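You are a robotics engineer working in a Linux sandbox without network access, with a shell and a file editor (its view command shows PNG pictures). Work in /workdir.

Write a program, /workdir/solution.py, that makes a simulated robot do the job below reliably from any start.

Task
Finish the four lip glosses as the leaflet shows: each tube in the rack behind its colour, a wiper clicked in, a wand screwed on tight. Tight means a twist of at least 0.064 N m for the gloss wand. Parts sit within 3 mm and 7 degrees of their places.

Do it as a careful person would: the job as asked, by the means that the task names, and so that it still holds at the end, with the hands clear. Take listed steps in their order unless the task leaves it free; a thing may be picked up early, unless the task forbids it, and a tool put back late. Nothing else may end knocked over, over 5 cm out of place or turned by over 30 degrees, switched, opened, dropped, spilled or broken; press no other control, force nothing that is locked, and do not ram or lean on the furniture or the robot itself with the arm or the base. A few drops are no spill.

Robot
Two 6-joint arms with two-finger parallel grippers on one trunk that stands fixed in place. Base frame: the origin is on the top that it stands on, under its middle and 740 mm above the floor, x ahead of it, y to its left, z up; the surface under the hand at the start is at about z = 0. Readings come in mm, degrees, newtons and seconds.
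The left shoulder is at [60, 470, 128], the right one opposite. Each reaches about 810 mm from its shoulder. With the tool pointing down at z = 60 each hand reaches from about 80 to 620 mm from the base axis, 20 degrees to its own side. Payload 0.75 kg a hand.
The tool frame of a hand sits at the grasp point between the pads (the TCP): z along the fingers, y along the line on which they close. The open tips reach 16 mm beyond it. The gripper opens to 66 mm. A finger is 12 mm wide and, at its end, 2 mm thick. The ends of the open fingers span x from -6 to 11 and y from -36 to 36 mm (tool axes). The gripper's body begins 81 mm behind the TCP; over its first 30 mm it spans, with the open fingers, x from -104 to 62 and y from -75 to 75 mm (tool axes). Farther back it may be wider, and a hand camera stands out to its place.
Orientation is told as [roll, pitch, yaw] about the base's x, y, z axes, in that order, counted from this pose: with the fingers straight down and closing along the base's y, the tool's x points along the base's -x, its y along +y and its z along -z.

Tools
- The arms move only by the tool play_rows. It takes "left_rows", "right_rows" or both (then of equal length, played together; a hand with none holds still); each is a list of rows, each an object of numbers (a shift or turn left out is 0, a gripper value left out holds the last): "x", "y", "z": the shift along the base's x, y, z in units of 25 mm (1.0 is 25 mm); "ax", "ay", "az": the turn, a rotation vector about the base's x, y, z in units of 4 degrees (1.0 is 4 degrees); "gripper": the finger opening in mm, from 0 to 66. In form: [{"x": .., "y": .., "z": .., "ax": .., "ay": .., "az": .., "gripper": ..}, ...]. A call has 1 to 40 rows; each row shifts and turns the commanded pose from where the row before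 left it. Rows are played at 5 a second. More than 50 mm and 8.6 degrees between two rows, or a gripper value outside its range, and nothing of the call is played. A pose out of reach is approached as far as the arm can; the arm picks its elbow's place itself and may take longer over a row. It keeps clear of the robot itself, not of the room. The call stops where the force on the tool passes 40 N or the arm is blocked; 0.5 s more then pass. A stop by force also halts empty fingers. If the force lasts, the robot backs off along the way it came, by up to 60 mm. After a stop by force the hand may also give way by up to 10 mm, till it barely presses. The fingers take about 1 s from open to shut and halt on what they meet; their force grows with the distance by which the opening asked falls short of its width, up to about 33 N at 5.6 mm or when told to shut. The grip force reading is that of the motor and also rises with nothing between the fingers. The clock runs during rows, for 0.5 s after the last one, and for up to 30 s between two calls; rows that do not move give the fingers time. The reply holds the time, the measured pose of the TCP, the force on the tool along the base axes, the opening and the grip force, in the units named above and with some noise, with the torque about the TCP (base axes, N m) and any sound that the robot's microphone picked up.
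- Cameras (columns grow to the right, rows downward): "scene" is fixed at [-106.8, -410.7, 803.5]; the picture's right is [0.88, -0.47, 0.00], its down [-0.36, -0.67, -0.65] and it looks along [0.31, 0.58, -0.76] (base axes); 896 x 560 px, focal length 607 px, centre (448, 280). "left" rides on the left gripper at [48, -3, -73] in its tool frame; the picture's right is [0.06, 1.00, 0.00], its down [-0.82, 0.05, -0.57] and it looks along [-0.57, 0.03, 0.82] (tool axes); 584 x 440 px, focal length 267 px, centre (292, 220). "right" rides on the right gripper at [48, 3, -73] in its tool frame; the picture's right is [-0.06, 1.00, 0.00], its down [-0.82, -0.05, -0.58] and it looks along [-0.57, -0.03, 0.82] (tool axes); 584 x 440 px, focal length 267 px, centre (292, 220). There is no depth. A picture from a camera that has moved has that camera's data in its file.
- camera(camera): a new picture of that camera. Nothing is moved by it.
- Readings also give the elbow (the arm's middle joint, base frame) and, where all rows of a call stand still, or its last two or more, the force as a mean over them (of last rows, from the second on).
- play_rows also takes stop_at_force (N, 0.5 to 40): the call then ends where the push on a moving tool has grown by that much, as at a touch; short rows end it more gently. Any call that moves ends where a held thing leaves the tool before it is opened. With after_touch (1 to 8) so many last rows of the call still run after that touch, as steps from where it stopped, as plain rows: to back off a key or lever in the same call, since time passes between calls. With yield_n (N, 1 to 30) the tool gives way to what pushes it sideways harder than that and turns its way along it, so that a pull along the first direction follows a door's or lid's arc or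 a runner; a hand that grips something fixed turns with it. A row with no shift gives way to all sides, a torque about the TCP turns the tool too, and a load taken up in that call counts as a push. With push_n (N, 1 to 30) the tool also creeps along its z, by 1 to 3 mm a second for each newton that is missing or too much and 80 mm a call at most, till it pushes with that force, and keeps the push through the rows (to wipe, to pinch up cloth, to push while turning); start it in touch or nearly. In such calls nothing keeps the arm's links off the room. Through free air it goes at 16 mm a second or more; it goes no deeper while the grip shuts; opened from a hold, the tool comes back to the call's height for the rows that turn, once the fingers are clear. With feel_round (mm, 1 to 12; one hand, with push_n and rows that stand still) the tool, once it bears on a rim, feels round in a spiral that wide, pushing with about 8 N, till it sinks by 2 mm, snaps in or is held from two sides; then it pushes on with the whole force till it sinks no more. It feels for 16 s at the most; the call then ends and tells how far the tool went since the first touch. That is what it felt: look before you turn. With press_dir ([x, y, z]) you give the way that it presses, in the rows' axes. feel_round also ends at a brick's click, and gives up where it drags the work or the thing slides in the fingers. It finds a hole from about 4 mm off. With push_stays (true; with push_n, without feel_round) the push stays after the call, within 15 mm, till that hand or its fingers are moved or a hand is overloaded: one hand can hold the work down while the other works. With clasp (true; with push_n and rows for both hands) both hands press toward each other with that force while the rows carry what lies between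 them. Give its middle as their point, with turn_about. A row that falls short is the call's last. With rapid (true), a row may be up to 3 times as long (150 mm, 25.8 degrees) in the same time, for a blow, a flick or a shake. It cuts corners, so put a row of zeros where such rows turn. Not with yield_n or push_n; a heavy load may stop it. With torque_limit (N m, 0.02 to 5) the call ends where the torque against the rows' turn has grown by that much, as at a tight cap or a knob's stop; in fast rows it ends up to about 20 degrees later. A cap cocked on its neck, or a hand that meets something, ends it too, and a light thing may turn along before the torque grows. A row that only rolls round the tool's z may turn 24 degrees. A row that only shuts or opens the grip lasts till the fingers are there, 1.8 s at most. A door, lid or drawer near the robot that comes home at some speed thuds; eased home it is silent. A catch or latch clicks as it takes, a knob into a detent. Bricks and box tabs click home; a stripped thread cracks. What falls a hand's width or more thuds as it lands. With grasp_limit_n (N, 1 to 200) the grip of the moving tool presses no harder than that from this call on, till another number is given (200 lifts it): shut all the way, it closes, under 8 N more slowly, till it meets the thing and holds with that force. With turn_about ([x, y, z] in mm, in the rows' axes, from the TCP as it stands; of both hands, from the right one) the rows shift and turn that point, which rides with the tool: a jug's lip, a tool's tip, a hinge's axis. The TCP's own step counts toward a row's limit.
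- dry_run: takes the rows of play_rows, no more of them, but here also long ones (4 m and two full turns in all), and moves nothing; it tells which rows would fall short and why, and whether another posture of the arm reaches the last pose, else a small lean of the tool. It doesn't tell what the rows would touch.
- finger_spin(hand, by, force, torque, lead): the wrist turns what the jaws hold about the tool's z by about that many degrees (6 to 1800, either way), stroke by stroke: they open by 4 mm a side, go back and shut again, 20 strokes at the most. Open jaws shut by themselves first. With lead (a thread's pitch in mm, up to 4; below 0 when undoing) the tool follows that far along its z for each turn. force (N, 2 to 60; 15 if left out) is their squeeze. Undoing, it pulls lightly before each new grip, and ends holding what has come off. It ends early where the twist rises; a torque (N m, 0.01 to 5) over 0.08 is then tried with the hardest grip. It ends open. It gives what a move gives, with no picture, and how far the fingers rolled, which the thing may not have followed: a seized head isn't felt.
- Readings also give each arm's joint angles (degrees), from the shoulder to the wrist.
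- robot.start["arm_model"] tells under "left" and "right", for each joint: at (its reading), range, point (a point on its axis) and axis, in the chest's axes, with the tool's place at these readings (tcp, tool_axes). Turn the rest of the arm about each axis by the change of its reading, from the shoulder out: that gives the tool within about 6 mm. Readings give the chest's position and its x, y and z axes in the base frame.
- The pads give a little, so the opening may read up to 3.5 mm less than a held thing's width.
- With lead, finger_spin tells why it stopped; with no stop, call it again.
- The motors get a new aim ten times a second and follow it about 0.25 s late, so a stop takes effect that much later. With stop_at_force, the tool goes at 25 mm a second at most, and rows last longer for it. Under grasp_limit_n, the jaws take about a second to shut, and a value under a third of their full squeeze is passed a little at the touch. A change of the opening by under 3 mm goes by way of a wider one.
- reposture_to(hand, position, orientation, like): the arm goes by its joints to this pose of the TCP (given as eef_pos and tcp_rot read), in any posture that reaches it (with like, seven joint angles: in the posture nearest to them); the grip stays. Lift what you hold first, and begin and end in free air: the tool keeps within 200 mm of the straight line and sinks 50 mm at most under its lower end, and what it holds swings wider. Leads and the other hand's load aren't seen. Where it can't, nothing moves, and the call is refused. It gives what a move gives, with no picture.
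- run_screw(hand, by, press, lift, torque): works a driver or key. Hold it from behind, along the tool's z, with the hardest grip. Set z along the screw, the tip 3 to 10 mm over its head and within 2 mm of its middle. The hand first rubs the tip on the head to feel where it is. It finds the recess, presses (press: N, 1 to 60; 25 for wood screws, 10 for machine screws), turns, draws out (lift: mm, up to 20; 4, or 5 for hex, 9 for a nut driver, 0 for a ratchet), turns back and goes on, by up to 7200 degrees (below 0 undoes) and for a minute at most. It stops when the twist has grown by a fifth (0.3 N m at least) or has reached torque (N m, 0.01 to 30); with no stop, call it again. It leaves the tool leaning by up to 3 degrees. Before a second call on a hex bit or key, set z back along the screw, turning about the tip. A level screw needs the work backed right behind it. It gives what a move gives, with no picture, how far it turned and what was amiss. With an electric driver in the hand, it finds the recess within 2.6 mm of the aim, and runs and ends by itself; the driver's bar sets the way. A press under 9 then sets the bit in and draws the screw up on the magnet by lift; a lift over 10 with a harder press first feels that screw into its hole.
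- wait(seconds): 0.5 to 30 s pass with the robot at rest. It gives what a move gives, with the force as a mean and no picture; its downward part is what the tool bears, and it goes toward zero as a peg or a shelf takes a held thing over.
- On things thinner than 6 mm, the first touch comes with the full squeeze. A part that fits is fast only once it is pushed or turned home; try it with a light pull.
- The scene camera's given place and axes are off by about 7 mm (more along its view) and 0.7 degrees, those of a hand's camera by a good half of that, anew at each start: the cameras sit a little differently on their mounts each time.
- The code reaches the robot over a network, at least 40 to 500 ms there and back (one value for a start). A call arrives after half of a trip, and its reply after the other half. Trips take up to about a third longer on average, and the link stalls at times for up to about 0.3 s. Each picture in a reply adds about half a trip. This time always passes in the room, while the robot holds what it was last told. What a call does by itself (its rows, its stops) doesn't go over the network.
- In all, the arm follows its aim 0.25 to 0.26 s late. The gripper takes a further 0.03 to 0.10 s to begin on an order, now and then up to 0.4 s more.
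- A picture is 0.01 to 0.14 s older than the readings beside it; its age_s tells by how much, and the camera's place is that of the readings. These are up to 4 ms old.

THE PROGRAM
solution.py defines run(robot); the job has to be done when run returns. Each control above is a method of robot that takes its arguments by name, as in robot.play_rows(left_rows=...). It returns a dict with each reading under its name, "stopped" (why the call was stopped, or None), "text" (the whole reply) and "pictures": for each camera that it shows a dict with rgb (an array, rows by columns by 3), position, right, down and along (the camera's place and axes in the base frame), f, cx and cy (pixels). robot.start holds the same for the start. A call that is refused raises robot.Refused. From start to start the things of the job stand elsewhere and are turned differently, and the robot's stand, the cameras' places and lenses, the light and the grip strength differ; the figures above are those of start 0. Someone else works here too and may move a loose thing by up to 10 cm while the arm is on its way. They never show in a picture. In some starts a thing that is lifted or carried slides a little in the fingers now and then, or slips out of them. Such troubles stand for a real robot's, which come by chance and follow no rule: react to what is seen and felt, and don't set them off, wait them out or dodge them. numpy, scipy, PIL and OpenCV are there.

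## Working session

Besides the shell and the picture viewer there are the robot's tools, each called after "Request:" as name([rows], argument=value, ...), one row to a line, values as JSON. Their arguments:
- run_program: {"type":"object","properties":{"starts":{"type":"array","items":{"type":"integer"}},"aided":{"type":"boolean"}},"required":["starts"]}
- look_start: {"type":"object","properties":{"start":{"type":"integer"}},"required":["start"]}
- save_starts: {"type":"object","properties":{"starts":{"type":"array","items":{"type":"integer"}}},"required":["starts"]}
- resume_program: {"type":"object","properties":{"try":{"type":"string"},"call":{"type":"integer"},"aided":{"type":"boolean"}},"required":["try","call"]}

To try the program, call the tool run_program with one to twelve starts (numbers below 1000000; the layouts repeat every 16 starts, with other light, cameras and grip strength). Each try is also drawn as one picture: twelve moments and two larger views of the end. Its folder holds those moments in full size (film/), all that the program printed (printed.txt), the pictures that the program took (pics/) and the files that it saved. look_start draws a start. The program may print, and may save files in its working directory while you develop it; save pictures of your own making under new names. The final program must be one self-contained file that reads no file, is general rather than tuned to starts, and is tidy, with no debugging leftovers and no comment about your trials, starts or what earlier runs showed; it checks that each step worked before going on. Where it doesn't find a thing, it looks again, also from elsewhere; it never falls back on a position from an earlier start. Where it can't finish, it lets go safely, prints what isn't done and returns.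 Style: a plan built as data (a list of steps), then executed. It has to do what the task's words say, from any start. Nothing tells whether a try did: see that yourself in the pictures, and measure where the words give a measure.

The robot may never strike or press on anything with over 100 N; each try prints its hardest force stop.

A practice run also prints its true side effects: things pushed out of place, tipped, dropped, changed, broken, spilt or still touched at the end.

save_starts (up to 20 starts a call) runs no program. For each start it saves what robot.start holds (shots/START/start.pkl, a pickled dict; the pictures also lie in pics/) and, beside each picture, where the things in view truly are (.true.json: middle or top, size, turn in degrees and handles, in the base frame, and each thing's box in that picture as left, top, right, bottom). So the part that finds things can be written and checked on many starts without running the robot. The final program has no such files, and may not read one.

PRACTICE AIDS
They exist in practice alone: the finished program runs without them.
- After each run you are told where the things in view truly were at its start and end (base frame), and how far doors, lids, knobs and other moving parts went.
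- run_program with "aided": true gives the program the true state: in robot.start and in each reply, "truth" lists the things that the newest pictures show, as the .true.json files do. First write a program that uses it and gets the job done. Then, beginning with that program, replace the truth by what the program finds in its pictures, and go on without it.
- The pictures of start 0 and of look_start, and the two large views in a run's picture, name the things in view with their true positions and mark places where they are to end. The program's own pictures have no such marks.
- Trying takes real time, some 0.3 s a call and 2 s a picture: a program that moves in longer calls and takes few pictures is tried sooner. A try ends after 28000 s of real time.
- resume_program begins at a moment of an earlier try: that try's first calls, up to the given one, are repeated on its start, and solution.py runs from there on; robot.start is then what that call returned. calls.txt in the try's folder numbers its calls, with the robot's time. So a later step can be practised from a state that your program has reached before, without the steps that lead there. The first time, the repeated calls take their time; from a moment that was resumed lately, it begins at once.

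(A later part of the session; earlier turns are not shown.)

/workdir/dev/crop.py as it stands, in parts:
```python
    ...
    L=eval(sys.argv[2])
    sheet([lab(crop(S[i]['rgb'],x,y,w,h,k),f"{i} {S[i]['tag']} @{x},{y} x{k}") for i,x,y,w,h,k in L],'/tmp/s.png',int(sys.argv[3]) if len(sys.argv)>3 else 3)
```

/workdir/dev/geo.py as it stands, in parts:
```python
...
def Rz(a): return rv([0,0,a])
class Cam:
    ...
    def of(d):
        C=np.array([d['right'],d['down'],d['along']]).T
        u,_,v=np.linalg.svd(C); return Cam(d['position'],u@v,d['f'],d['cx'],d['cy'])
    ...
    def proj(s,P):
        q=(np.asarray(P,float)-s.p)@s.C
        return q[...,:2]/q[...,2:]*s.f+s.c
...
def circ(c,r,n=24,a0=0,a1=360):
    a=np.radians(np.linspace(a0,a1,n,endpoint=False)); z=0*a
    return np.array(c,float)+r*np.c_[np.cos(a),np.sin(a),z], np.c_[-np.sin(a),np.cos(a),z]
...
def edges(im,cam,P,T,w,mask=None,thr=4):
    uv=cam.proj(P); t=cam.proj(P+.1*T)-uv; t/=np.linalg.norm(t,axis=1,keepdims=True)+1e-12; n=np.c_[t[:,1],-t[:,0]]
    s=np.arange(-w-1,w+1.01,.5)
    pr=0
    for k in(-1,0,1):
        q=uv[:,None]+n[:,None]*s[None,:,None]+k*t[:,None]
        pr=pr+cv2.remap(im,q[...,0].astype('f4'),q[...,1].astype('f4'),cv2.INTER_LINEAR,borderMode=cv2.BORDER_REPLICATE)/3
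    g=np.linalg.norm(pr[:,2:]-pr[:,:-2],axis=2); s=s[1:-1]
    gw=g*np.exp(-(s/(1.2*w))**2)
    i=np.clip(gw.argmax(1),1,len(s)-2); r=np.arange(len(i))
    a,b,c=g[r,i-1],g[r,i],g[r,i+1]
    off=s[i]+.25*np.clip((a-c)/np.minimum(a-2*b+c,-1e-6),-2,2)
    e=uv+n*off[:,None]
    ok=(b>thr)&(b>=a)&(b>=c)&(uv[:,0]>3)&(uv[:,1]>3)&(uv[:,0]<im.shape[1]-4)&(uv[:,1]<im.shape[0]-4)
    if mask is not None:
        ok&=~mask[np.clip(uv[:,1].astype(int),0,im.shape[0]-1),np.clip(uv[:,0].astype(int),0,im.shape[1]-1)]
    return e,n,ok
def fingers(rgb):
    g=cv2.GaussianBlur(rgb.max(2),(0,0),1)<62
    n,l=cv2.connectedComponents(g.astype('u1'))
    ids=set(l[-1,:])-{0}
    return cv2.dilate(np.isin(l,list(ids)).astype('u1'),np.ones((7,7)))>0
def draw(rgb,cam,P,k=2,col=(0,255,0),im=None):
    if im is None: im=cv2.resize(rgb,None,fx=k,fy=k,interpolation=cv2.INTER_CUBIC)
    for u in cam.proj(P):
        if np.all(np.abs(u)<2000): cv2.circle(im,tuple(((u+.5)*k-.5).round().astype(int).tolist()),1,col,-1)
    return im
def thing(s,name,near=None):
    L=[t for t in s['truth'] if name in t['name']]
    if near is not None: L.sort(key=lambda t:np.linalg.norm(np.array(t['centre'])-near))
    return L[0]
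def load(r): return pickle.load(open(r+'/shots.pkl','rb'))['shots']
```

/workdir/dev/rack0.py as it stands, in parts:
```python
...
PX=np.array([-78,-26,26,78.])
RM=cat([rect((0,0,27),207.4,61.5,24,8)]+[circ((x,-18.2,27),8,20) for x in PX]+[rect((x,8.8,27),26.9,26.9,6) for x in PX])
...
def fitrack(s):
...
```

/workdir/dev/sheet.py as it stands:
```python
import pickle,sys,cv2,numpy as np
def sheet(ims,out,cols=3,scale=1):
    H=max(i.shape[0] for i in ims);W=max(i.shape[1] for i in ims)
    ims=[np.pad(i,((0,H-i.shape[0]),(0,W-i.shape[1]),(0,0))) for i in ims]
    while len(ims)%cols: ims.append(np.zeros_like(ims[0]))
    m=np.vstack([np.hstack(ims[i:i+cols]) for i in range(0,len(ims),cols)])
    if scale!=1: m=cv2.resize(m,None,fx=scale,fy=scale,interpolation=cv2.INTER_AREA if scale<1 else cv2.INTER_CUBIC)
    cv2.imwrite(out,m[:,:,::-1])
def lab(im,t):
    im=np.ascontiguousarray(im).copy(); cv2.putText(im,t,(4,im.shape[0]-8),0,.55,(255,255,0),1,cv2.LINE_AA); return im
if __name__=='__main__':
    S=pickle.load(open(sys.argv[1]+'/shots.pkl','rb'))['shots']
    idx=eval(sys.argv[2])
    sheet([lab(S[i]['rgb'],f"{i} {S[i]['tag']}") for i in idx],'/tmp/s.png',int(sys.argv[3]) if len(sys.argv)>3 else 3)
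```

```bash
cd /workdir; cat > /tmp/b.py <<'EOF'
import sys,json; sys.path.insert(0,'/workdir/dev')
from rack0 import *; from kin import *
D=pickle.load(open('/tmp/id.pkl','rb'))
for (run,h),L in D.items():
    K=Kin(L[0]['model']); 
    Mc=np.mean([rpy(*l['read'][h+'_tcp_rot']).T@l['given'].C for l in L],0); u,_,v=np.linalg.svd(Mc); Mc=u@v
    Mp=np.array([47.7,-3 if h=='left' else 3,-73])
    Q=np.array([K.ik(l['given'].p-l['given'].C@Mc.T@Mp,l['given'].C@Mc.T,np.array(l['read'][h+'_joint angles'])[J]) for l in L])
    QC=np.array([K.ik(*l['cmd'],q) for l,q in zip(L,Q)])
    def grav(q,com=(0,0,-130)):
        p,R,Jm=K.fk(q,True); c=p+R@com; A=Jm[3:].T
        return -(Jm[:3]+np.radians(np.cross(A,c-p)).T)[2]*57.3
    n=len(L)
    def res(z):
        o=[]
        for i,(l,q) in enumerate(zip(L,Q)):
            d=z[:6]+z[16+6*i:22+6*i]
            p,R=K.fk(q+d); cp=p+R@(Mp+z[6:9]); C=R@rv(z[9:12])@Mc
            t=l['true']; W=Rz(z[15]); c0=np.array([280,10,0]); tp=W@(t.p-c0)+c0+z[12:15]
            o.append(np.r_[cp+C[:,2]*150-tp-W@t.C[:,2]*150,log(C@(W@t.C).T)*2]/.2)
        return np.r_[np.ravel(o),z[:6]/8,z[6:9]/8,z[9:12]/.5,z[12:15]/.5,z[15]/.4,z[16:]/np.tile([.15,.15,.15,.7,.7,.3],n)]
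    r=least_squares(res,np.zeros(16+6*n)); print(run,h,r.x[:16]); d=r.x[16:].reshape(-1,6)
    G=np.array([grav(q) for q in Q])
    if h=='left' and '7' in run[-1] or h=='right' and '3' in run[-1]:
      for i in np.argsort(G[:,4]): print('  d',d[i],'g',G[i,3:].round(0),'lag',QC[i]-Q[i],'q',Q[i,3:].round(0))
    print('  std',d.std(0))
EOF
python3 /tmp/b.py
```

```text
005_start7 left [ 2.39  1.84 -2.81 -5.46  1.33 -0.62 -1.64 -0.08  0.43  0.17 -0.27  0.   -0.03  0.49  0.14 -1.05]
  d [-0.64  0.38 -0.57  1.11 -0.18 -0.83] g [ 8. -8.  0.] lag [ 0.64 -1.48  0.69 -1.24 -0.31  0.25] q [ -7. 105.  -0.]
  d [ 0.71 -0.3  -0.05 -0.89 -0.54  0.41] g [-13.  -7.  -0.] lag [ 0.11  0.34 -1.43 -0.61  0.9   0.2 ] q [ 11. 106.   9.]
  d [ 0.34 -0.02 -0.19 -0.45 -0.36  0.22] g [-15.  -5.  -0.] lag [ 0.07  0.12 -0.62 -0.57  0.19  0.38] q [ 12. 100.  21.]
  d [ 0.8  -0.4   0.26 -0.55 -0.27  0.42] g [-8. -3. -0.] lag [ 0.37 -0.99  1.32 -1.41 -1.36 -0.26] q [  7. 107. -22.]
  d [ 0.66 -0.34  0.12 -0.99 -0.49  0.31] g [-13.  -2.  -0.] lag [ 0.3   0.34 -0.92 -0.33  0.51  0.01] q [ 11. 104.  42.]
  d [ 0.47 -0.01  0.07 -1.17 -0.06  0.83] g [ 0. -1.  0.] lag [-0.17 -0.41 -0.42  0.14  0.04 -0.13] q [-0. 75. 57.]
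  d [ 0.55  0.01  0.01 -1.26  0.03  0.94] g [ 0. -1.  0.] lag [-0.15 -0.38 -0.39  0.13  0.04 -0.12] q [-0. 75. 57.]
  d [-0.47  0.    0.12  0.27  0.07 -0.76] g [21. -0.  0.] lag [ 0.19  0.23 -0.85  0.52  0.47  0.46] q [-18.  83.  90.]
  d [ 0.16 -0.19  0.07 -0.38 -0.4   0.14] g [-18.   1.  -0.] lag [-0.09  0.99 -1.93 -0.08  1.06  0.2 ] q [15. 92. 39.]
  d [-0.26  0.16 -0.32  0.75  0.56 -0.11] g [-12.   3.  -0.] lag [ 0.22 -0.21 -0.1  -1.04 -0.73  0.33] q [ 11.  76. -20.]
  d [-0.74  0.14 -0.24  0.65  0.11 -0.83] g [ 5.  5. -0.] lag [-0.41  0.25 -0.85  0.38  0.43  0.03] q [-4. 82. 70.]
  d [-0.19  0.09 -0.12  0.75  0.5  -0.23] g [-5. 11. -0.] lag [ 0.37  0.07 -0.29 -1.12 -0.76  0.59] q [  4.  72. -23.]
  d [-0.17  0.12  0.06  0.14  0.13 -0.07] g [15. 12.  0.] lag [ 0.28 -0.8  -0.32 -0.51  0.44  0.61] q [-14.  65.  49.]
  d [-0.54  0.4  -0.52  1.13  0.75 -0.3 ] g [-6. 14. -0.] lag [ 0.69 -1.54  0.93 -1.78 -0.91  1.68] q [  6.  71. -22.]
  d [0.07 0.19 0.21 0.02 0.16 0.18] g [21. 14.  0.] lag [ 0.5   0.56 -0.15 -0.86  0.08  0.7 ] q [-21.  62.  35.]
  d [-0.69  0.2  -0.12  0.82  0.22 -0.7 ] g [ 7. 19. -0.] lag [-0.14 -0.92  0.11  0.13  0.24  0.49] q [-6. 64. 54.]
  d [ 0.49 -0.37  1.05 -0.79 -0.49  0.85] g [ 4. 21.  0.] lag [ 0.23 -0.87 -0.03 -1.54 -0.14  1.36] q [-4. 54. -5.]
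  d [-0.52 -0.08  0.14  0.8   0.28 -0.46] g [ 3. 23. -0.] lag [-0.06 -0.69 -0.11 -0.43  0.23  0.32] q [-3. 51. 37.]
  std [0.52 0.23 0.34 0.8  0.37 0.56]
005_start7 right [-1.11 -0.14  0.17  1.62  1.25 -0.3   7.11  1.51  5.4  -0.2   0.21 -0.   -0.43 -0.9  -0.05 -0.07]
  std [0.15 0.1  0.12 0.24 0.11 0.11]
005_start3 left [  0.25   0.43   0.6    0.79  -2.1    3.1   -4.97   3.45 -10.92   0.19   0.13  -0.02   0.2   -0.67  -0.05   0.63]
  std [0.21 0.16 0.31 0.47 0.34 0.33]
005_start3 right [-1.93 -0.78  0.28  4.37 -0.15  2.01  7.58  4.93  2.39 -0.34 -0.12 -0.01  0.6   1.55  0.48 -0.59]
  d [ 0.08  0.09  0.01 -0.24  0.11  0.41] g [-11.  -5.  -0.] lag [-0.32 -1.64  2.4   0.74 -0.93  0.02] q [ 10. 106.  77.]
  d [ 0.16  0.04  0.25 -0.71  0.06  0.32] g [-23.  -1.  -0.] lag [-0.32 -0.16 -0.17  0.87 -0.09 -0.16] q [20. 97. 67.]
  d [-1.12  0.17 -0.04  0.96  0.01 -1.23] g [ 0. -1.  0.] lag [ 0.02 -0.54 -0.2   0.4  -0.14 -0.1 ] q [-0. 82. 61.]
  d [-0.44  0.22 -0.37  0.13  0.3  -0.53] g [ 0. -1.  0.] lag [ 0.03 -0.52 -0.16  0.28 -0.13 -0.09] q [-0. 82. 61.]
  d [-0.78 -0.18  0.5   1.27 -0.44 -0.48] g [-3. -1. -0.] lag [ 0.68 -1.36  1.02 -1.03 -0.24 -0.09] q [ 2. 96.  6.]
  d [-0.34  0.12 -0.16  0.18  0.21  0.1 ] g [-8.  1. -0.] lag [ 0.15 -0.29 -0.1   0.66  0.22  0.25] q [ 7. 99. 71.]
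  d [ 0.22 -0.03 -0.13 -0.42  0.1   0.39] g [5. 1. 0.] lag [-0.21  0.02  0.15  0.19  0.18 -0.43] q [-4. 94. 64.]
  d [-0.68 -0.15  0.13  0.71 -0.06 -0.43] g [-3.  2. -0.] lag [ 0.32 -0.15 -0.11 -0.37  0.07  0.41] q [ 3. 93. 31.]
  d [-0.24  0.18  0.17  0.13  0.18 -0.16] g [-18.   4.  -0.] lag [-0.23  0.13 -0.41  0.54  0.56 -0.06] q [15. 84. 57.]
  d [ 0.48  0.16 -0.11 -0.42  0.36  0.29] g [-26.   4.   0.] lag [ 0.24 -2.42  2.12 -0.68 -2.54 -0.44] q [ 24.  72. -68.]
  d [ 0.64 -0.14  0.08 -0.51 -0.15  0.65] g [6. 5. 0.] lag [ 0.39 -1.65  2.42 -1.47 -2.52  0.56] q [ -5.  87. -48.]
  d [ 0.52  0.17 -0.22 -0.36  0.18  0.41] g [-13.   6.   0.] lag [ 0.14 -1.32  1.48 -1.02 -2.17  0.05] q [ 11.  79. -53.]
  d [-0.59 -0.27  0.22  1.41 -0.4  -0.72] g [ 6. 10.  0.] lag [ 0.44 -1.58  0.77 -1.08 -0.46  0.34] q [-5. 75. -6.]
  d [ 0.61  0.07 -0.19 -0.67  0.01  0.51] g [-11.  11.   0.] lag [ 0.52 -0.47  0.5  -1.17 -1.56  0.23] q [  9.  77. -39.]
  d [ 0.5  -0.13 -0.09 -0.73  0.01  0.36] g [ 7. 16.  0.] lag [ 0.37 -0.65 -0.56 -0.54  0.73  0.03] q [-6. 64. 37.]
  d [-0.03  0.09  0.03  0.07 -0.07 -0.16] g [-11.  16.  -0.] lag [ 0.59  0.01  0.49 -1.12 -0.41  0.38] q [10. 70. -6.]
  d [ 0.97 -0.05 -0.08 -1.39 -0.03  0.79] g [17. 16.  0.] lag [ 0.33  0.63 -1.   -0.52  0.14  0.67] q [-17.  60.  49.]
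  d [-0.46 -0.22 -0.01  1.15 -0.21 -0.74] g [ 7. 17.  0.] lag [ 0.53 -0.53  0.69 -1.46 -1.07  1.49] q [-7. 66.  3.]
  d [ 0.49 -0.12  0.02 -0.53 -0.15  0.24] g [ 5. 19.  0.] lag [ 0.03 -0.21 -0.19 -0.98  0.11  0.93] q [-4. 61. 20.]
  std [0.56 0.15 0.19 0.76 0.21 0.54]
```

```bash
cd /workdir; cat > /tmp/b.py <<'EOF'
import sys,json; sys.path.insert(0,'/workdir/dev')
from rack0 import *; from kin import *
D=pickle.load(open('/tmp/id.pkl','rb'))
for (run,h),L in D.items():
    K=Kin(L[0]['model']); logs=[l for l in pickle.load(open(f'/workdir/runs/{run}/shots.pkl','rb'))['logs'] if l['h']==h]
    # commanded joint path
    q=K.q0.copy(); prev=K.fk(q); path=[];tt=[]
    for l in logs:
        p,R=l['cmd']; w=log(R@prev[1].T)
        for a in np.linspace(0,1,11)[1:]:
            q=K.ik(prev[0]+(p-prev[0])*a,rv(w*a)@prev[1],q); path.append(q); tt.append(l['read']['time_s'])
        prev=(p,R)
    path=np.array(path); tt=np.array(tt)
    def play(b):
        s=np.zeros(6);o=[s]
        for d in np.diff(path,axis=0): s=np.clip(s+d,-b,b); o.append(s/b)
        return np.array(o)
    PL=play(2.)
    Mc=np.mean([rpy(*l['read'][h+'_tcp_rot']).T@l['given'].C for l in L],0); u,_,v=np.linalg.svd(Mc); Mc=u@v
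    Mp=np.array([47.7,-3 if h=='left' else 3,-73])
    Q=np.array([K.ik(l['given'].p-l['given'].C@Mc.T@Mp,l['given'].C@Mc.T,np.array(l['read'][h+'_joint angles'])[J]) for l in L])
    S=np.array([PL[np.nonzero(tt<=l['read']['time_s'])[0][-1]] for l in L])
    E=[]
    for l,q in zip(L,Q):
        p,R,Jm=K.fk(q,True); w=log(l['true'].C@l['given'].C.T)
        E.append(np.linalg.solve(Jm[3:,3:],w))
    E=np.array(E)
    print(run,h)
    if h=='left' and '7' in run[-1] or h=='right' and '3' in run[-1]:
        for e,s,q in zip(E,S,Q): print('  e',e,'dir',s.round(1),'q',q.round(0))
    X=np.c_[np.ones(len(L)),S]; co=np.linalg.solve(X.T@X+.3*np.diag([0]+[1]*6),X.T@E); print(co.T, (E-X@co).std(0),E.std(0))
EOF
python3 /tmp/b.py
```

```text
005_start7 left
  e [-5.38  0.07 -1.49] dir [ 1.  1.  1. -1. -1. -1.] q [ 76.  15.  89. -21.  62.  35.]
  e [-4.19  0.85 -2.15] dir [-1.  1. -1.  1.  1. -1.] q [ 64.  21.  79.   4.  72. -23.]
  e [-6.01 -0.86 -2.29] dir [-0.9  1.  -1.   0.2  1.  -1. ] q [ 61.  36.  39.   7. 107. -22.]
  e [-3.69  1.37 -1.98] dir [-1.  -1.   1.  -0.6 -1.  -0.3] q [ 61.   7.  90.   6.  71. -22.]
  e [-6.67 -0.71 -2.42] dir [-1.  1. -1.  1.  1.  1.] q [ 59.  42.  39.  11. 106.   9.]
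  e [-3.95  0.65 -1.91] dir [ 1.  -1.   1.  -1.  -0.3 -1. ] q [ 71.  35.  47.  -7. 105.  -0.]
  e [-5.78 -0.64 -1.62] dir [-0.6 -1.   1.   0.4 -1.  -1. ] q [68. 15. 94. -4. 54. -5.]
  e [-5.92 -0.29 -2.16] dir [-1.  1. -1.  1.  1.  1.] q [56. 26. 61. 15. 92. 39.]
  e [-6.79 -0.78 -2.53] dir [ 0.3  1.  -1.  -0.9  1.   1. ] q [ 58.  34.  44.  11. 104.  42.]
  e [-4.33  1.07 -2.  ] dir [-1.  -0.5  0.3  1.   1.  -1. ] q [ 59.  23.  78.  11.  76. -20.]
  e [-6.1  -0.03 -2.19] dir [-1.  1. -1.  1.  1.  1.] q [ 58.  32.  53.  12. 100.  21.]
  e [-5.29  0.1  -1.57] dir [ 1. -1.  1. -1. -1.  1.] q [ 73.  20.  84. -14.  65.  49.]
  e [-4.33  0.45 -1.99] dir [-0.5 -1.   1.   1.  -1.   1. ] q [70. 10. 91. -6. 64. 54.]
  e [-4.73  0.37 -1.96] dir [-1.  1. -1.  1.  1.  1.] q [69. 25. 69. -4. 82. 70.]
  e [-4.16  0.25 -2.15] dir [-1.  -1.   1.   0.9 -1.  -1. ] q [ 68.  10. 100.  -3.  51.  37.]
  e [-5.37  0.13 -1.93] dir [ 1.  1. -1. -1.  1.  1.] q [ 79.  27.  70. -18.  83.  90.]
  e [-7.07 -0.09 -1.29] dir [-0.7 -0.5 -0.4  1.   1.  -0.7] q [57. 12. 94. -0. 75. 57.]
  e [-7.19 -0.02 -1.21] dir [-0.7 -0.5 -0.4  1.   1.  -0.7] q [57. 12. 94. -0. 75. 57.]
[[-5.48 -0.56  0.32  1.08 -0.32  0.14  0.05]
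 [-0.02 -0.28  0.01  0.76 -0.16  0.48  0.05]
 [-1.85  0.35 -0.18 -0.1   0.23 -0.04 -0.12]] [0.87 0.51 0.27] [1.1  0.61 0.36]
005_start7 right
[[ 1.74  0.31  0.01  0.13  0.13  0.07  0.17]
 [ 1.2   0.5  -0.   -0.08  0.34 -0.17 -0.11]
 [ 0.72  0.15 -0.01  0.09  0.15  0.08  0.02]] [0.23 0.2  0.07] [0.34 0.33 0.12]
005_start3 left
[[ 1.11 -0.01 -0.35 -0.34  0.17 -0.02  0.04]
 [-1.17 -0.43 -0.09 -0.3  -0.13 -0.06 -0.03]
 [ 2.14 -0.29  0.25 -0.07 -0.18 -0.11  0.07]] [0.32 0.54 0.32] [0.45 0.65 0.42]
005_start3 right
  e [ 2.48 -0.92  3.66] dir [ 1.  1. -1. -1. -1.  1.] q [ 75.  13.  92. -17.  60.  49.]
  e [ 3.95 -0.72  3.46] dir [-1.   1.  -1.   0.9  1.  -1. ] q [ 65.  27.  63.  -5.  87. -48.]
  e [ 4.12 -0.86  3.63] dir [-1.   1.  -0.5  1.  -0.1  1. ] q [ 60.  49.  30.  10. 106.  77.]
  e [ 4.07 -0.1   2.84] dir [-1.  -1.   1.   1.  -0.9 -1. ] q [ 49.  25.  78.  24.  72. -68.]
  e [ 4.58 -0.74  3.71] dir [ 1.   1.  -1.  -0.8  1.   1. ] q [62. 36. 44.  7. 99. 71.]
  e [ 6.21 -1.75  3.64] dir [ 1.   0.4  1.  -1.  -1.  -1. ] q [62. 37. 48.  2. 96.  6.]
  e [ 4.54 -0.91  3.01] dir [-1.   0.1  0.8  1.  -1.  -1. ] q [58. 12. 84. 10. 70. -6.]
  e [ 5.61 -1.16  2.91] dir [ 1.   1.   0.6 -1.  -1.   1. ] q [68. 17. 83. -7. 66.  3.]
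  e [ 3.68 -1.1   3.2 ] dir [-0.1  1.  -0.4  0.5 -1.   1. ] q [66. 20. 82. -4. 61. 20.]
  e [ 4.1  -0.19  3.09] dir [-1.  1. -1.  1.  1. -1.] q [ 56.  26.  70.  11.  79. -53.]
  e [ 5.44 -1.35  3.49] dir [ 1.  1. -1. -1.  1.  1.] q [64. 28. 58.  3. 93. 31.]
  e [ 3.66 -1.25  3.36] dir [-1.   1.  -1.   1.   0.9  1. ] q [51. 38. 46. 20. 97. 67.]
  e [ 3.9  -0.81  3.59] dir [ 1.   1.  -0.4 -1.  -0.6 -0.6] q [66. 39. 47. -4. 94. 64.]
  e [ 6.07 -1.36  3.06] dir [ 0.9 -1.   1.  -0.7 -1.  -1. ] q [67. 26. 71. -5. 75. -6.]
  e [ 4.58 -0.93  3.27] dir [-1.   1.  -0.9  1.   0.6  1. ] q [54. 33. 59. 15. 84. 57.]
  e [ 3.4  -1.04  3.39] dir [ 1. -1.  1. -1. -1. -1.] q [69. 17. 86. -6. 64. 37.]
  e [ 3.73 -0.56  3.14] dir [-1.  -0.6 -1.   1.   1.  -1. ] q [ 56.  15.  78.   9.  77. -39.]
  e [ 5.83 -0.87  3.  ] dir [ 0.9  0.4 -0.7 -0.9  1.   0.9] q [61. 14. 85. -0. 82. 61.]
  e [ 4.73 -0.58  3.14] dir [ 0.9  0.4 -0.7 -0.9  1.   0.9] q [61. 14. 85. -0. 82. 61.]
[[ 4.65  0.46  0.46  1.56  0.15  1.03  0.13]
 [-0.88 -0.1  -0.17 -0.23  0.03 -0.   -0.07]
 [ 3.18  0.    0.13 -0.18 -0.1  -0.09 -0.08]] [0.57 0.31 0.21] [0.97 0.39 0.27]
```

```bash
cd /workdir; cat > /tmp/b.py <<'EOF'
import sys,json; sys.path.insert(0,'/workdir/dev')
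from rack0 import *; from kin import *
ims=[]
for run in('005_start7','005_start3'):
  DD=pickle.load(open(f'/workdir/runs/{run}/shots.pkl','rb'))
  for h in('left','right'):
    S=[s for s in DD['shots'] if s['cam']==h and s['tag'].isdigit() and int(s['tag'])<20]
    K=Kin(DD['model'][h]); logs=[l for l in DD['logs'] if l['h']==h]
    Mc=np.mean([rpy(*s['read'][h+'_tcp_rot']).T@Cam.of(s).C for s in S],0); u,_,v=np.linalg.svd(Mc); Mc=u@v
    Mp=np.array([47.7,-3 if h=='left' else 3,-73])
    Q=np.array([K.ik(Cam.of(s).p-Cam.of(s).C@Mc.T@Mp,Cam.of(s).C@Mc.T,np.array(s['read'][h+'_joint angles'])[J]) for s in S])
    QC=np.array([K.ik(*s['cmd'][h],q) for s,q in zip(S,Q)])
    def grav(q,com=(-10,0,-130)):
        p,R,Jm=K.fk(q,True); c=p+R@com; A=Jm[3:].T
        return -(Jm[:3]+np.radians(np.cross(A,c-p)).T)[2]*57.3/500
    G=np.array([grav(q) for q in Q])
    t=thing(S[0],'rack'); W=Rz(t['yaw']); o=np.array(t['centre'])*[1,1,0]
    # dot centres in each view
    obs=[]
    for i,s in enumerate(S):
        c=fitrack(s)[0]; c=Cam(W.T@(c.p-o),W.T@c.C); m=fingers(s['rgb'])
        for x in PX:
            P,T=circ((x,-18.2,27),8,32); e,n,ok=edges(s['rgb'].astype('f4'),c,P,T,3,m)
            if ok.sum()>29:
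                uv=c.proj(P); z=np.linalg.lstsq(np.c_[n,np.ones(32)][ok],((e-uv)*n).sum(1)[ok],rcond=None)[0]
                obs.append((i,np.array([x,-18.2,27]),c.proj([x,-18.2,27])+z[:2]))
    for name in('off','grav','lag','both'):
        def cam(z,i):
            d=z[:6]+(name in('grav','both'))*z[16:22]*G[i]+(name in('lag','both'))*z[22:28]*np.tanh((QC[i]-Q[i])/.3)
            p,R=K.fk(Q[i]+d); W2=W@Rz(z[15]); return Cam(W2.T@(p+R@(Mp+z[6:9])-o-z[12:15]),W2.T@R@rv(z[9:12])@Mc)
        def res(z):
            C=[cam(z,i) for i in range(len(S))]
            return np.r_[np.ravel([C[i].proj(P)-uv for i,P,uv in obs])/.3,z[:6]/8,z[6:9]/8,z[9:12]/1,z[12:15]/[.4,.4,.2],z[15]/.4,z[16:28]/3]
        r=least_squares(res,np.zeros(28)); e=r.fun[:2*len(obs)]*.3; z=r.x
        print(run,h,name,'rms px %.2f'%e.std(),'dq',z[:6],'mount',z[6:12],'base',z[12:16],('\n     g',z[16:22],'lag',z[22:]) if name=='both' else '')
    for i in(1,4): ims.append(draw(S[i]['rgb'],cam(z,i),RM[0],2)[:400,150:1050])
sheet(ims,'/tmp/s.png',2)
EOF
python3 /tmp/b.py
```

```text
005_start7 left off rms px 0.17 dq [ 1.68  0.76 -0.49 -4.41 -0.18 -0.  ] mount [-8.21 -4.05 -1.11 -0.28  0.37  0.06] base [-0.07  0.13 -0.    0.09] 
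005_start7 left grav rms px 0.06 dq [ 1.71  2.97 -1.53 -4.46  0.25 -0.04] mount [-6.47 -3.39 -0.48 -0.14 -0.05  0.05] base [-0.02  0.02 -0.    0.08] 
005_start7 left lag rms px 0.04 dq [ 1.85  0.28 -0.07 -4.84 -0.5  -0.71] mount [-6.45 -4.52 -0.16 -0.24 -0.03  0.08] base [-0.01  0.02 -0.    0.03] 
005_start7 left both rms px 0.04 dq [ 1.82  1.25 -0.51 -4.75 -0.25 -0.54] mount [-6.25 -4.18 -0.19 -0.21 -0.08  0.07] base [-0.01  0.02 -0.    0.03] ('\n     g', array([-0.  , -0.73,  0.18, -0.39,  0.16,  0.  ]), 'lag', array([-0.06, -0.  , -0.08, -0.05, -0.02,  0.88]))
005_start7 right off rms px 0.15 dq [-1.34  0.16 -0.13  2.02  1.36 -0.37] mount [ 6.66  1.74  4.87 -0.18  0.34 -0.02] base [-0.08 -0.12 -0.05 -0.22] 
005_start7 right grav rms px 0.13 dq [-1.32  0.59 -0.02  1.99  1.35 -0.31] mount [ 6.93  1.66  3.83 -0.21  0.3  -0.02] base [-0.02  0.03 -0.02 -0.27] 
005_start7 right lag rms px 0.14 dq [-1.35  0.19 -0.15  2.03  1.37 -0.37] mount [ 6.72  1.79  4.75 -0.21  0.29 -0.02] base [-0.08 -0.13 -0.03 -0.23] 
005_start7 right both rms px 0.13 dq [-1.33  0.64 -0.03  2.01  1.39 -0.3 ] mount [ 7.01  1.73  3.96 -0.22  0.24 -0.02] base [-0.02  0.04 -0.01 -0.29] ('\n     g', array([-0.  , -0.28, -0.37, -1.61, -0.34,  0.25]), 'lag', array([-0.  , -0.01, -0.  ,  0.02,  0.02, -0.04]))
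005_start3 left off rms px 0.04 dq [ 0.48 -0.33  0.35  0.06 -1.42  2.62] mount [-1.77  2.98 -1.58  0.57 -0.57 -0.08] base [ 0.01  0.01 -0.   -0.16] 
005_start3 left grav rms px 0.03 dq [ 0.46 -0.32 -0.12  0.12 -1.38  2.64] mount [-2.07  2.98 -2.51  0.56 -0.48 -0.08] base [ 0.01  0.01 -0.   -0.13] 
005_start3 left lag rms px 0.02 dq [-0.31 -0.7   0.6   0.36 -1.59  1.88] mount [-0.73 -1.77 -1.46  0.19 -0.23 -0.01] base [ 0.    0.01 -0.   -0.04] 
005_start3 left both rms px 0.01 dq [-0.3  -0.09  0.16  0.38 -1.4   1.97] mount [-0.8  -1.4  -1.15  0.14 -0.21 -0.01] base [ 0.    0.   -0.   -0.03] ('\n     g', array([ 0.  , -0.46,  0.23,  0.03,  0.05, -0.  ]), 'lag', array([ 0.03, -0.35, -0.14, -0.5 ,  0.35, -0.36]))
005_start3 right off rms px 0.23 dq [-0.96  0.26 -0.52  3.08  0.49  2.62] mount [ 7.55  5.82 -3.06 -0.09 -0.59 -0.03] base [ 0.24  0.5   0.01 -0.05] 
005_start3 right grav rms px 0.15 dq [-0.94 -1.53  0.68  3.03 -0.06  2.61] mount [ 6.13  5.55 -2.37 -0.19 -0.29 -0.03] base [ 0.07  0.16  0.01 -0.06] 
005_start3 right lag rms px 0.14 dq [-0.96  0.24 -0.53  3.1   0.52  2.71] mount [ 7.18  6.16 -2.94  0.08 -0.51 -0.03] base [ 0.11  0.23 -0.    0.01] 
005_start3 right both rms px 0.06 dq [-0.92 -1.08  0.48  3.06  0.06  2.64] mount [ 6.07  5.3  -3.65 -0.13 -0.24 -0.02] base [ 0.02  0.03 -0.   -0.  ] ('\n     g', array([ 0.  ,  0.96, -0.58,  0.7 , -0.7 , -0.02]), 'lag', array([ 0.01, -0.02,  0.07, -0.01,  0.05, -0.04]))
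```

View /tmp/s.png

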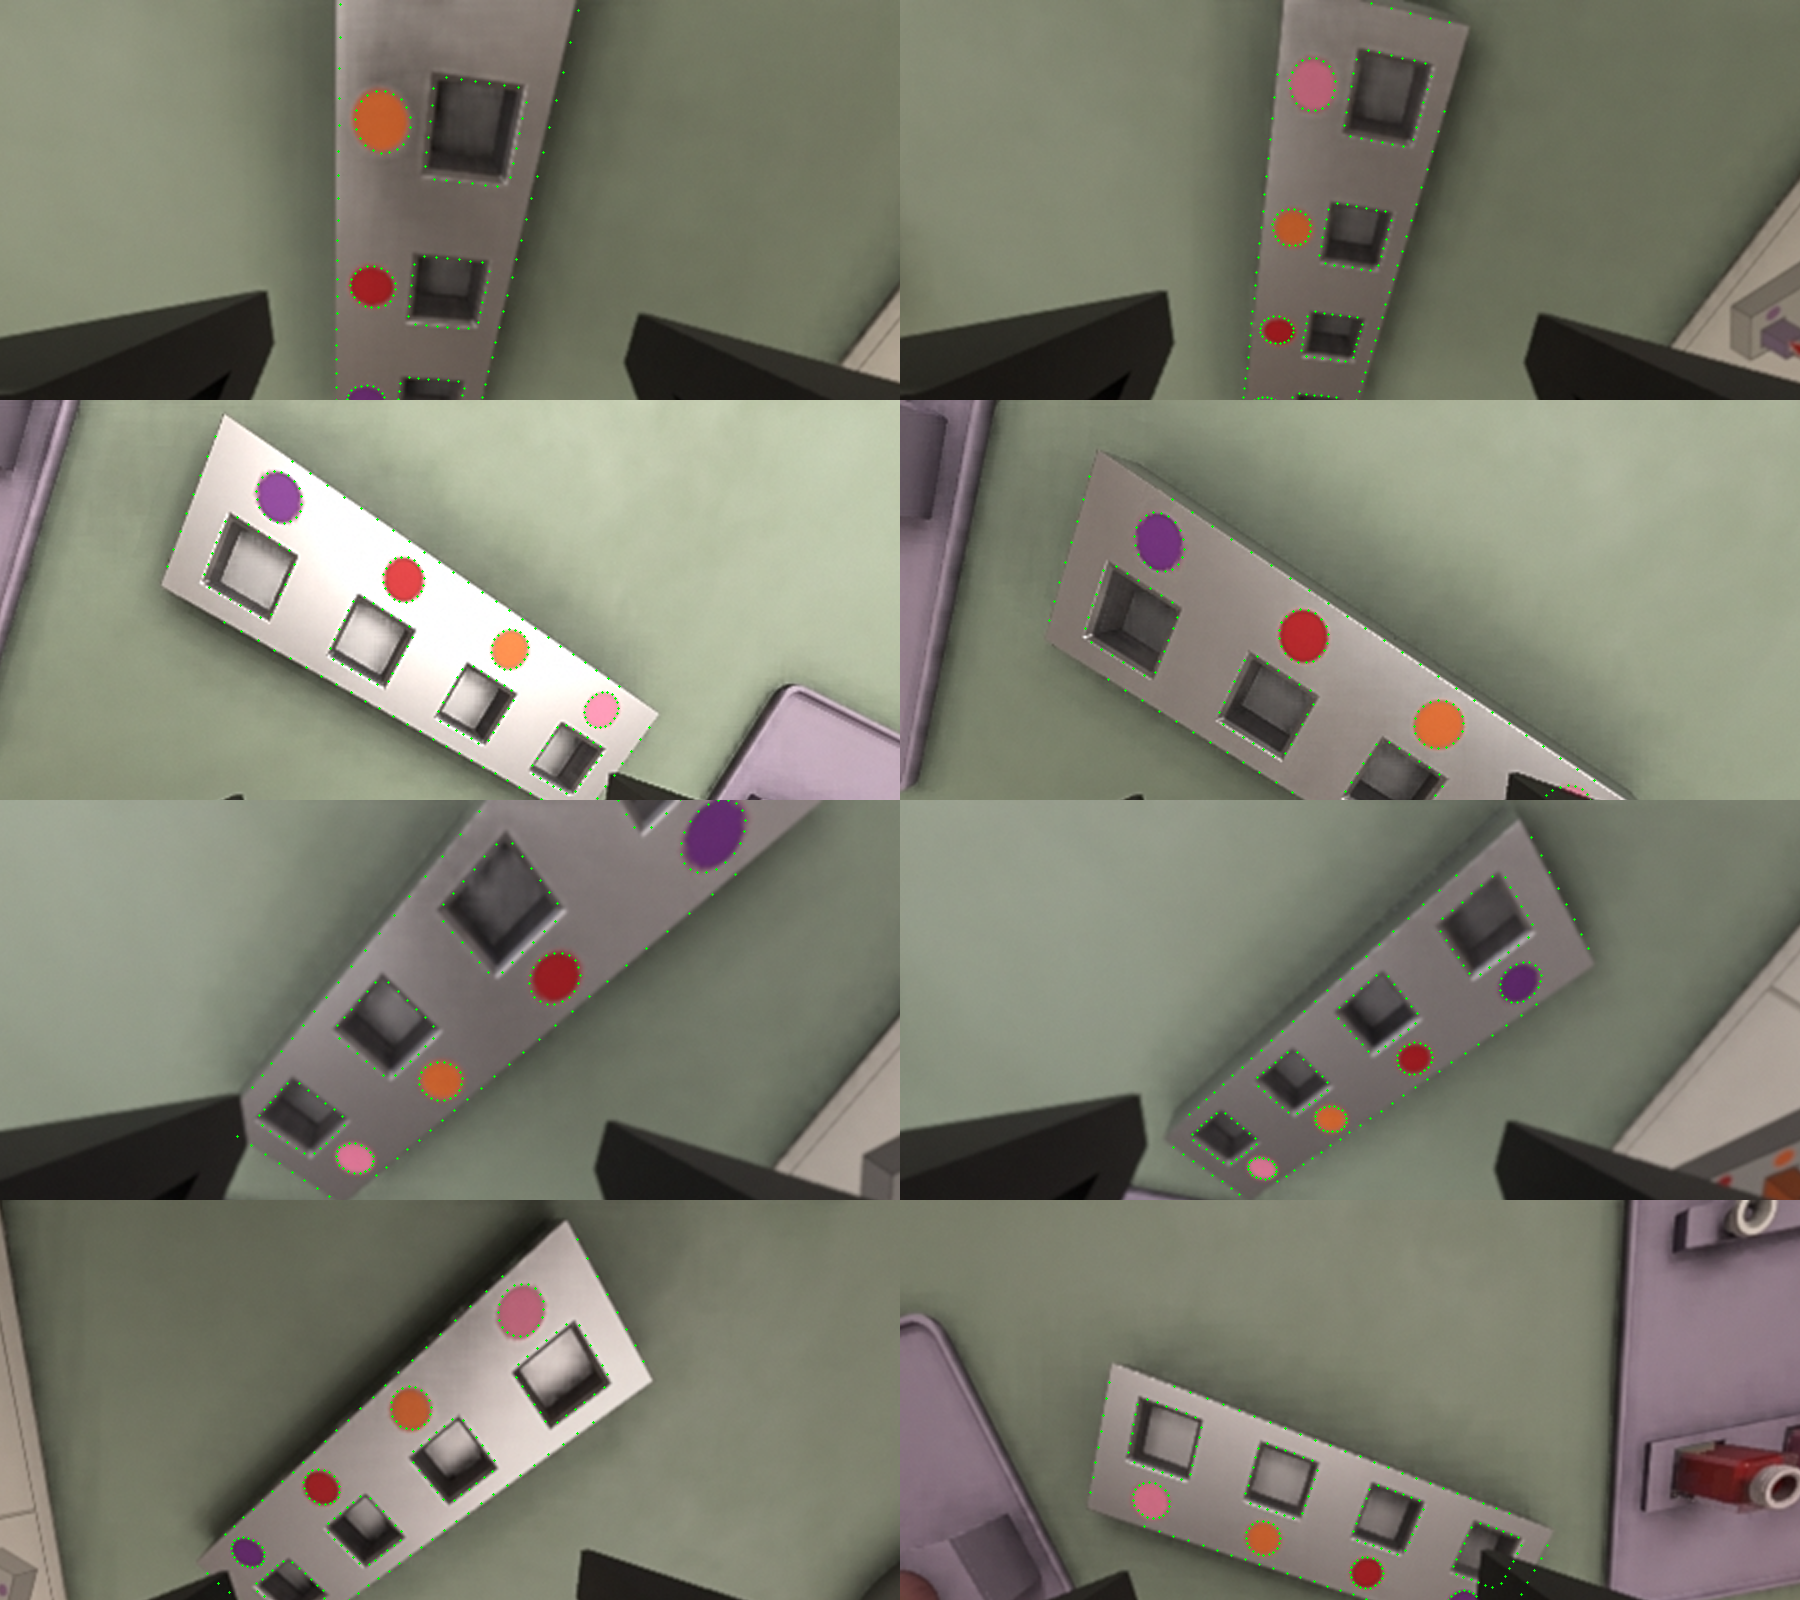

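```bash
cd /workdir; python3 - <<'EOF'
s=open('dev/geo.py').read()
s=s.replace("    gw=g*np.exp(-(s/(1.2*w))**2)\n","    g=cv2.GaussianBlur(g,(5,1),1.0); gw=g*np.exp(-(s/(1.2*w))**2)*(g>=np.roll(g,1,1))*(g>=np.roll(g,-1,1)); gw[:,[0,-1]]=0\n")
open('dev/geo.py','w').write(s)
s=open('/tmp/b.py').read()
s=s.replace("ok.sum()>29","ok.sum()>26").replace("print(run,h,name,","print(run,h,name,len(obs),")
s=s.replace("    for i in(1,4): ims","    if 0: ims").replace("sheet(ims,'/tmp/s.png',2)","")
s=s.replace("        r=least_squares(res,np.zeros(28));","        r=least_squares(res,np.zeros(28),loss='soft_l1');")
open('/tmp/b.py','w').write(s)
EOF
python3 /tmp/b.py
```

```text
005_start7 left off 58 rms px 0.16 dq [ 1.68  1.08 -0.78 -4.65  0.38 -0.29] mount [-4.84 -2.75 -2.43  0.07 -0.34  0.04] base [-0.2   3.08  0.   -0.03] 
005_start7 left grav 58 rms px 0.16 dq [ 1.72  1.52 -1.14 -4.63  0.37 -0.34] mount [-4.81 -2.78 -2.22  0.05 -0.35  0.04] base [-0.18  2.   -0.04 -0.1 ] 
005_start7 left lag 58 rms px 0.15 dq [ 1.67  1.08 -0.78 -4.64  0.39 -0.24] mount [-4.79 -2.81 -2.4   0.06 -0.36  0.04] base [-0.2   3.14  0.01 -0.01] 
005_start7 left both 58 rms px 0.16 dq [ 1.75  1.8  -1.31 -4.62  0.38 -0.26] mount [-4.98 -2.7  -2.23  0.03 -0.31  0.04] base [-0.18  1.48 -0.04 -0.11] ('\n     g', array([-0.  , -0.56,  0.34, -0.78,  0.76,  0.55]), 'lag', array([-0.  , -0.  , -0.02, -0.01, -0.03, -0.1 ]))
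005_start7 right off 67 rms px 0.15 dq [-1.34  0.17 -0.14  2.01  1.38 -0.23] mount [ 6.85  1.63  5.02 -0.22  0.27 -0.02] base [-0.11 -0.19 -0.03 -0.33] 
005_start7 right grav 67 rms px 0.14 dq [-1.31  0.49 -0.22  1.98  1.38 -0.19] mount [ 7.03  1.55  4.14 -0.24  0.25 -0.02] base [-0.02  0.04 -0.01 -0.36] 
005_start7 right lag 67 rms px 0.14 dq [-1.34  0.15 -0.12  2.    1.37 -0.31] mount [ 6.86  1.82  5.13 -0.22  0.23 -0.02] base [-0.09 -0.14 -0.03 -0.26] 
005_start7 right both 67 rms px 0.13 dq [-1.33  0.52 -0.08  2.    1.38 -0.24] mount [ 7.04  1.76  4.29 -0.23  0.2  -0.02] base [-0.01  0.04 -0.01 -0.31] ('\n     g', array([-0.  , -0.2 , -0.23, -1.44, -0.43,  0.12]), 'lag', array([-0.  , -0.01, -0.01,  0.02,  0.02, -0.01]))
005_start3 left off 66 rms px 0.13 dq [ 0.51 -0.13  0.34  0.25 -1.85  1.88] mount [-3.68  2.98 -4.1   0.47 -0.07 -0.06] base [ 0.32 -2.67 -0.02 -0.8 ] 
005_start3 left grav 66 rms px 0.14 dq [ 0.46 -0.5   0.18  0.25 -1.78  1.94] mount [-3.68  3.09 -4.4   0.5  -0.07 -0.06] base [ 0.31 -1.69 -0.02 -0.71] 
005_start3 left lag 66 rms px 0.13 dq [ 0.51 -0.15  0.35  0.25 -1.85  1.86] mount [-3.46  3.   -3.93  0.47 -0.11 -0.06] base [ 0.32 -2.57 -0.03 -0.81] 
005_start3 left both 66 rms px 0.14 dq [ 0.43 -0.79  0.37  0.24 -1.79  1.93] mount [-3.32  2.99 -4.07  0.48 -0.15 -0.06] base [ 0.29 -1.12 -0.02 -0.68] ('\n     g', array([-0.  ,  0.52,  0.32,  0.71, -0.67,  0.51]), 'lag', array([0.01, 0.01, 0.02, 0.01, 0.01, 0.02]))
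005_start3 right off 65 rms px 0.16 dq [-0.72 -0.36  0.06  3.01 -0.42  2.75] mount [ 5.37  5.01  0.09 -0.31 -0.17 -0.01] base [ 0.21  4.81 -0.04 -0.06] 
005_start3 right grav 65 rms px 0.15 dq [-0.77 -1.09  0.13  3.01 -0.44  2.77] mount [ 5.14  4.82 -0.44 -0.36 -0.11 -0.01] base [ 0.2   3.68  0.01 -0.12] 
005_start3 right lag 65 rms px 0.15 dq [-0.73 -0.37  0.08  3.02 -0.43  2.7 ] mount [ 5.21  5.06  0.02 -0.31 -0.13 -0.01] base [ 0.22  4.85 -0.02 -0.01] 
005_start3 right both 65 rms px 0.15 dq [-0.79 -1.26  0.42  3.   -0.46  2.78] mount [ 5.17  4.71 -0.39 -0.37 -0.09 -0.01] base [ 0.2   3.27  0.01 -0.15] ('\n     g', array([-0.  ,  0.71, -0.06,  0.92, -0.29, -0.06]), 'lag', array([-0.  ,  0.01,  0.01, -0.02,  0.01,  0.01]))
```

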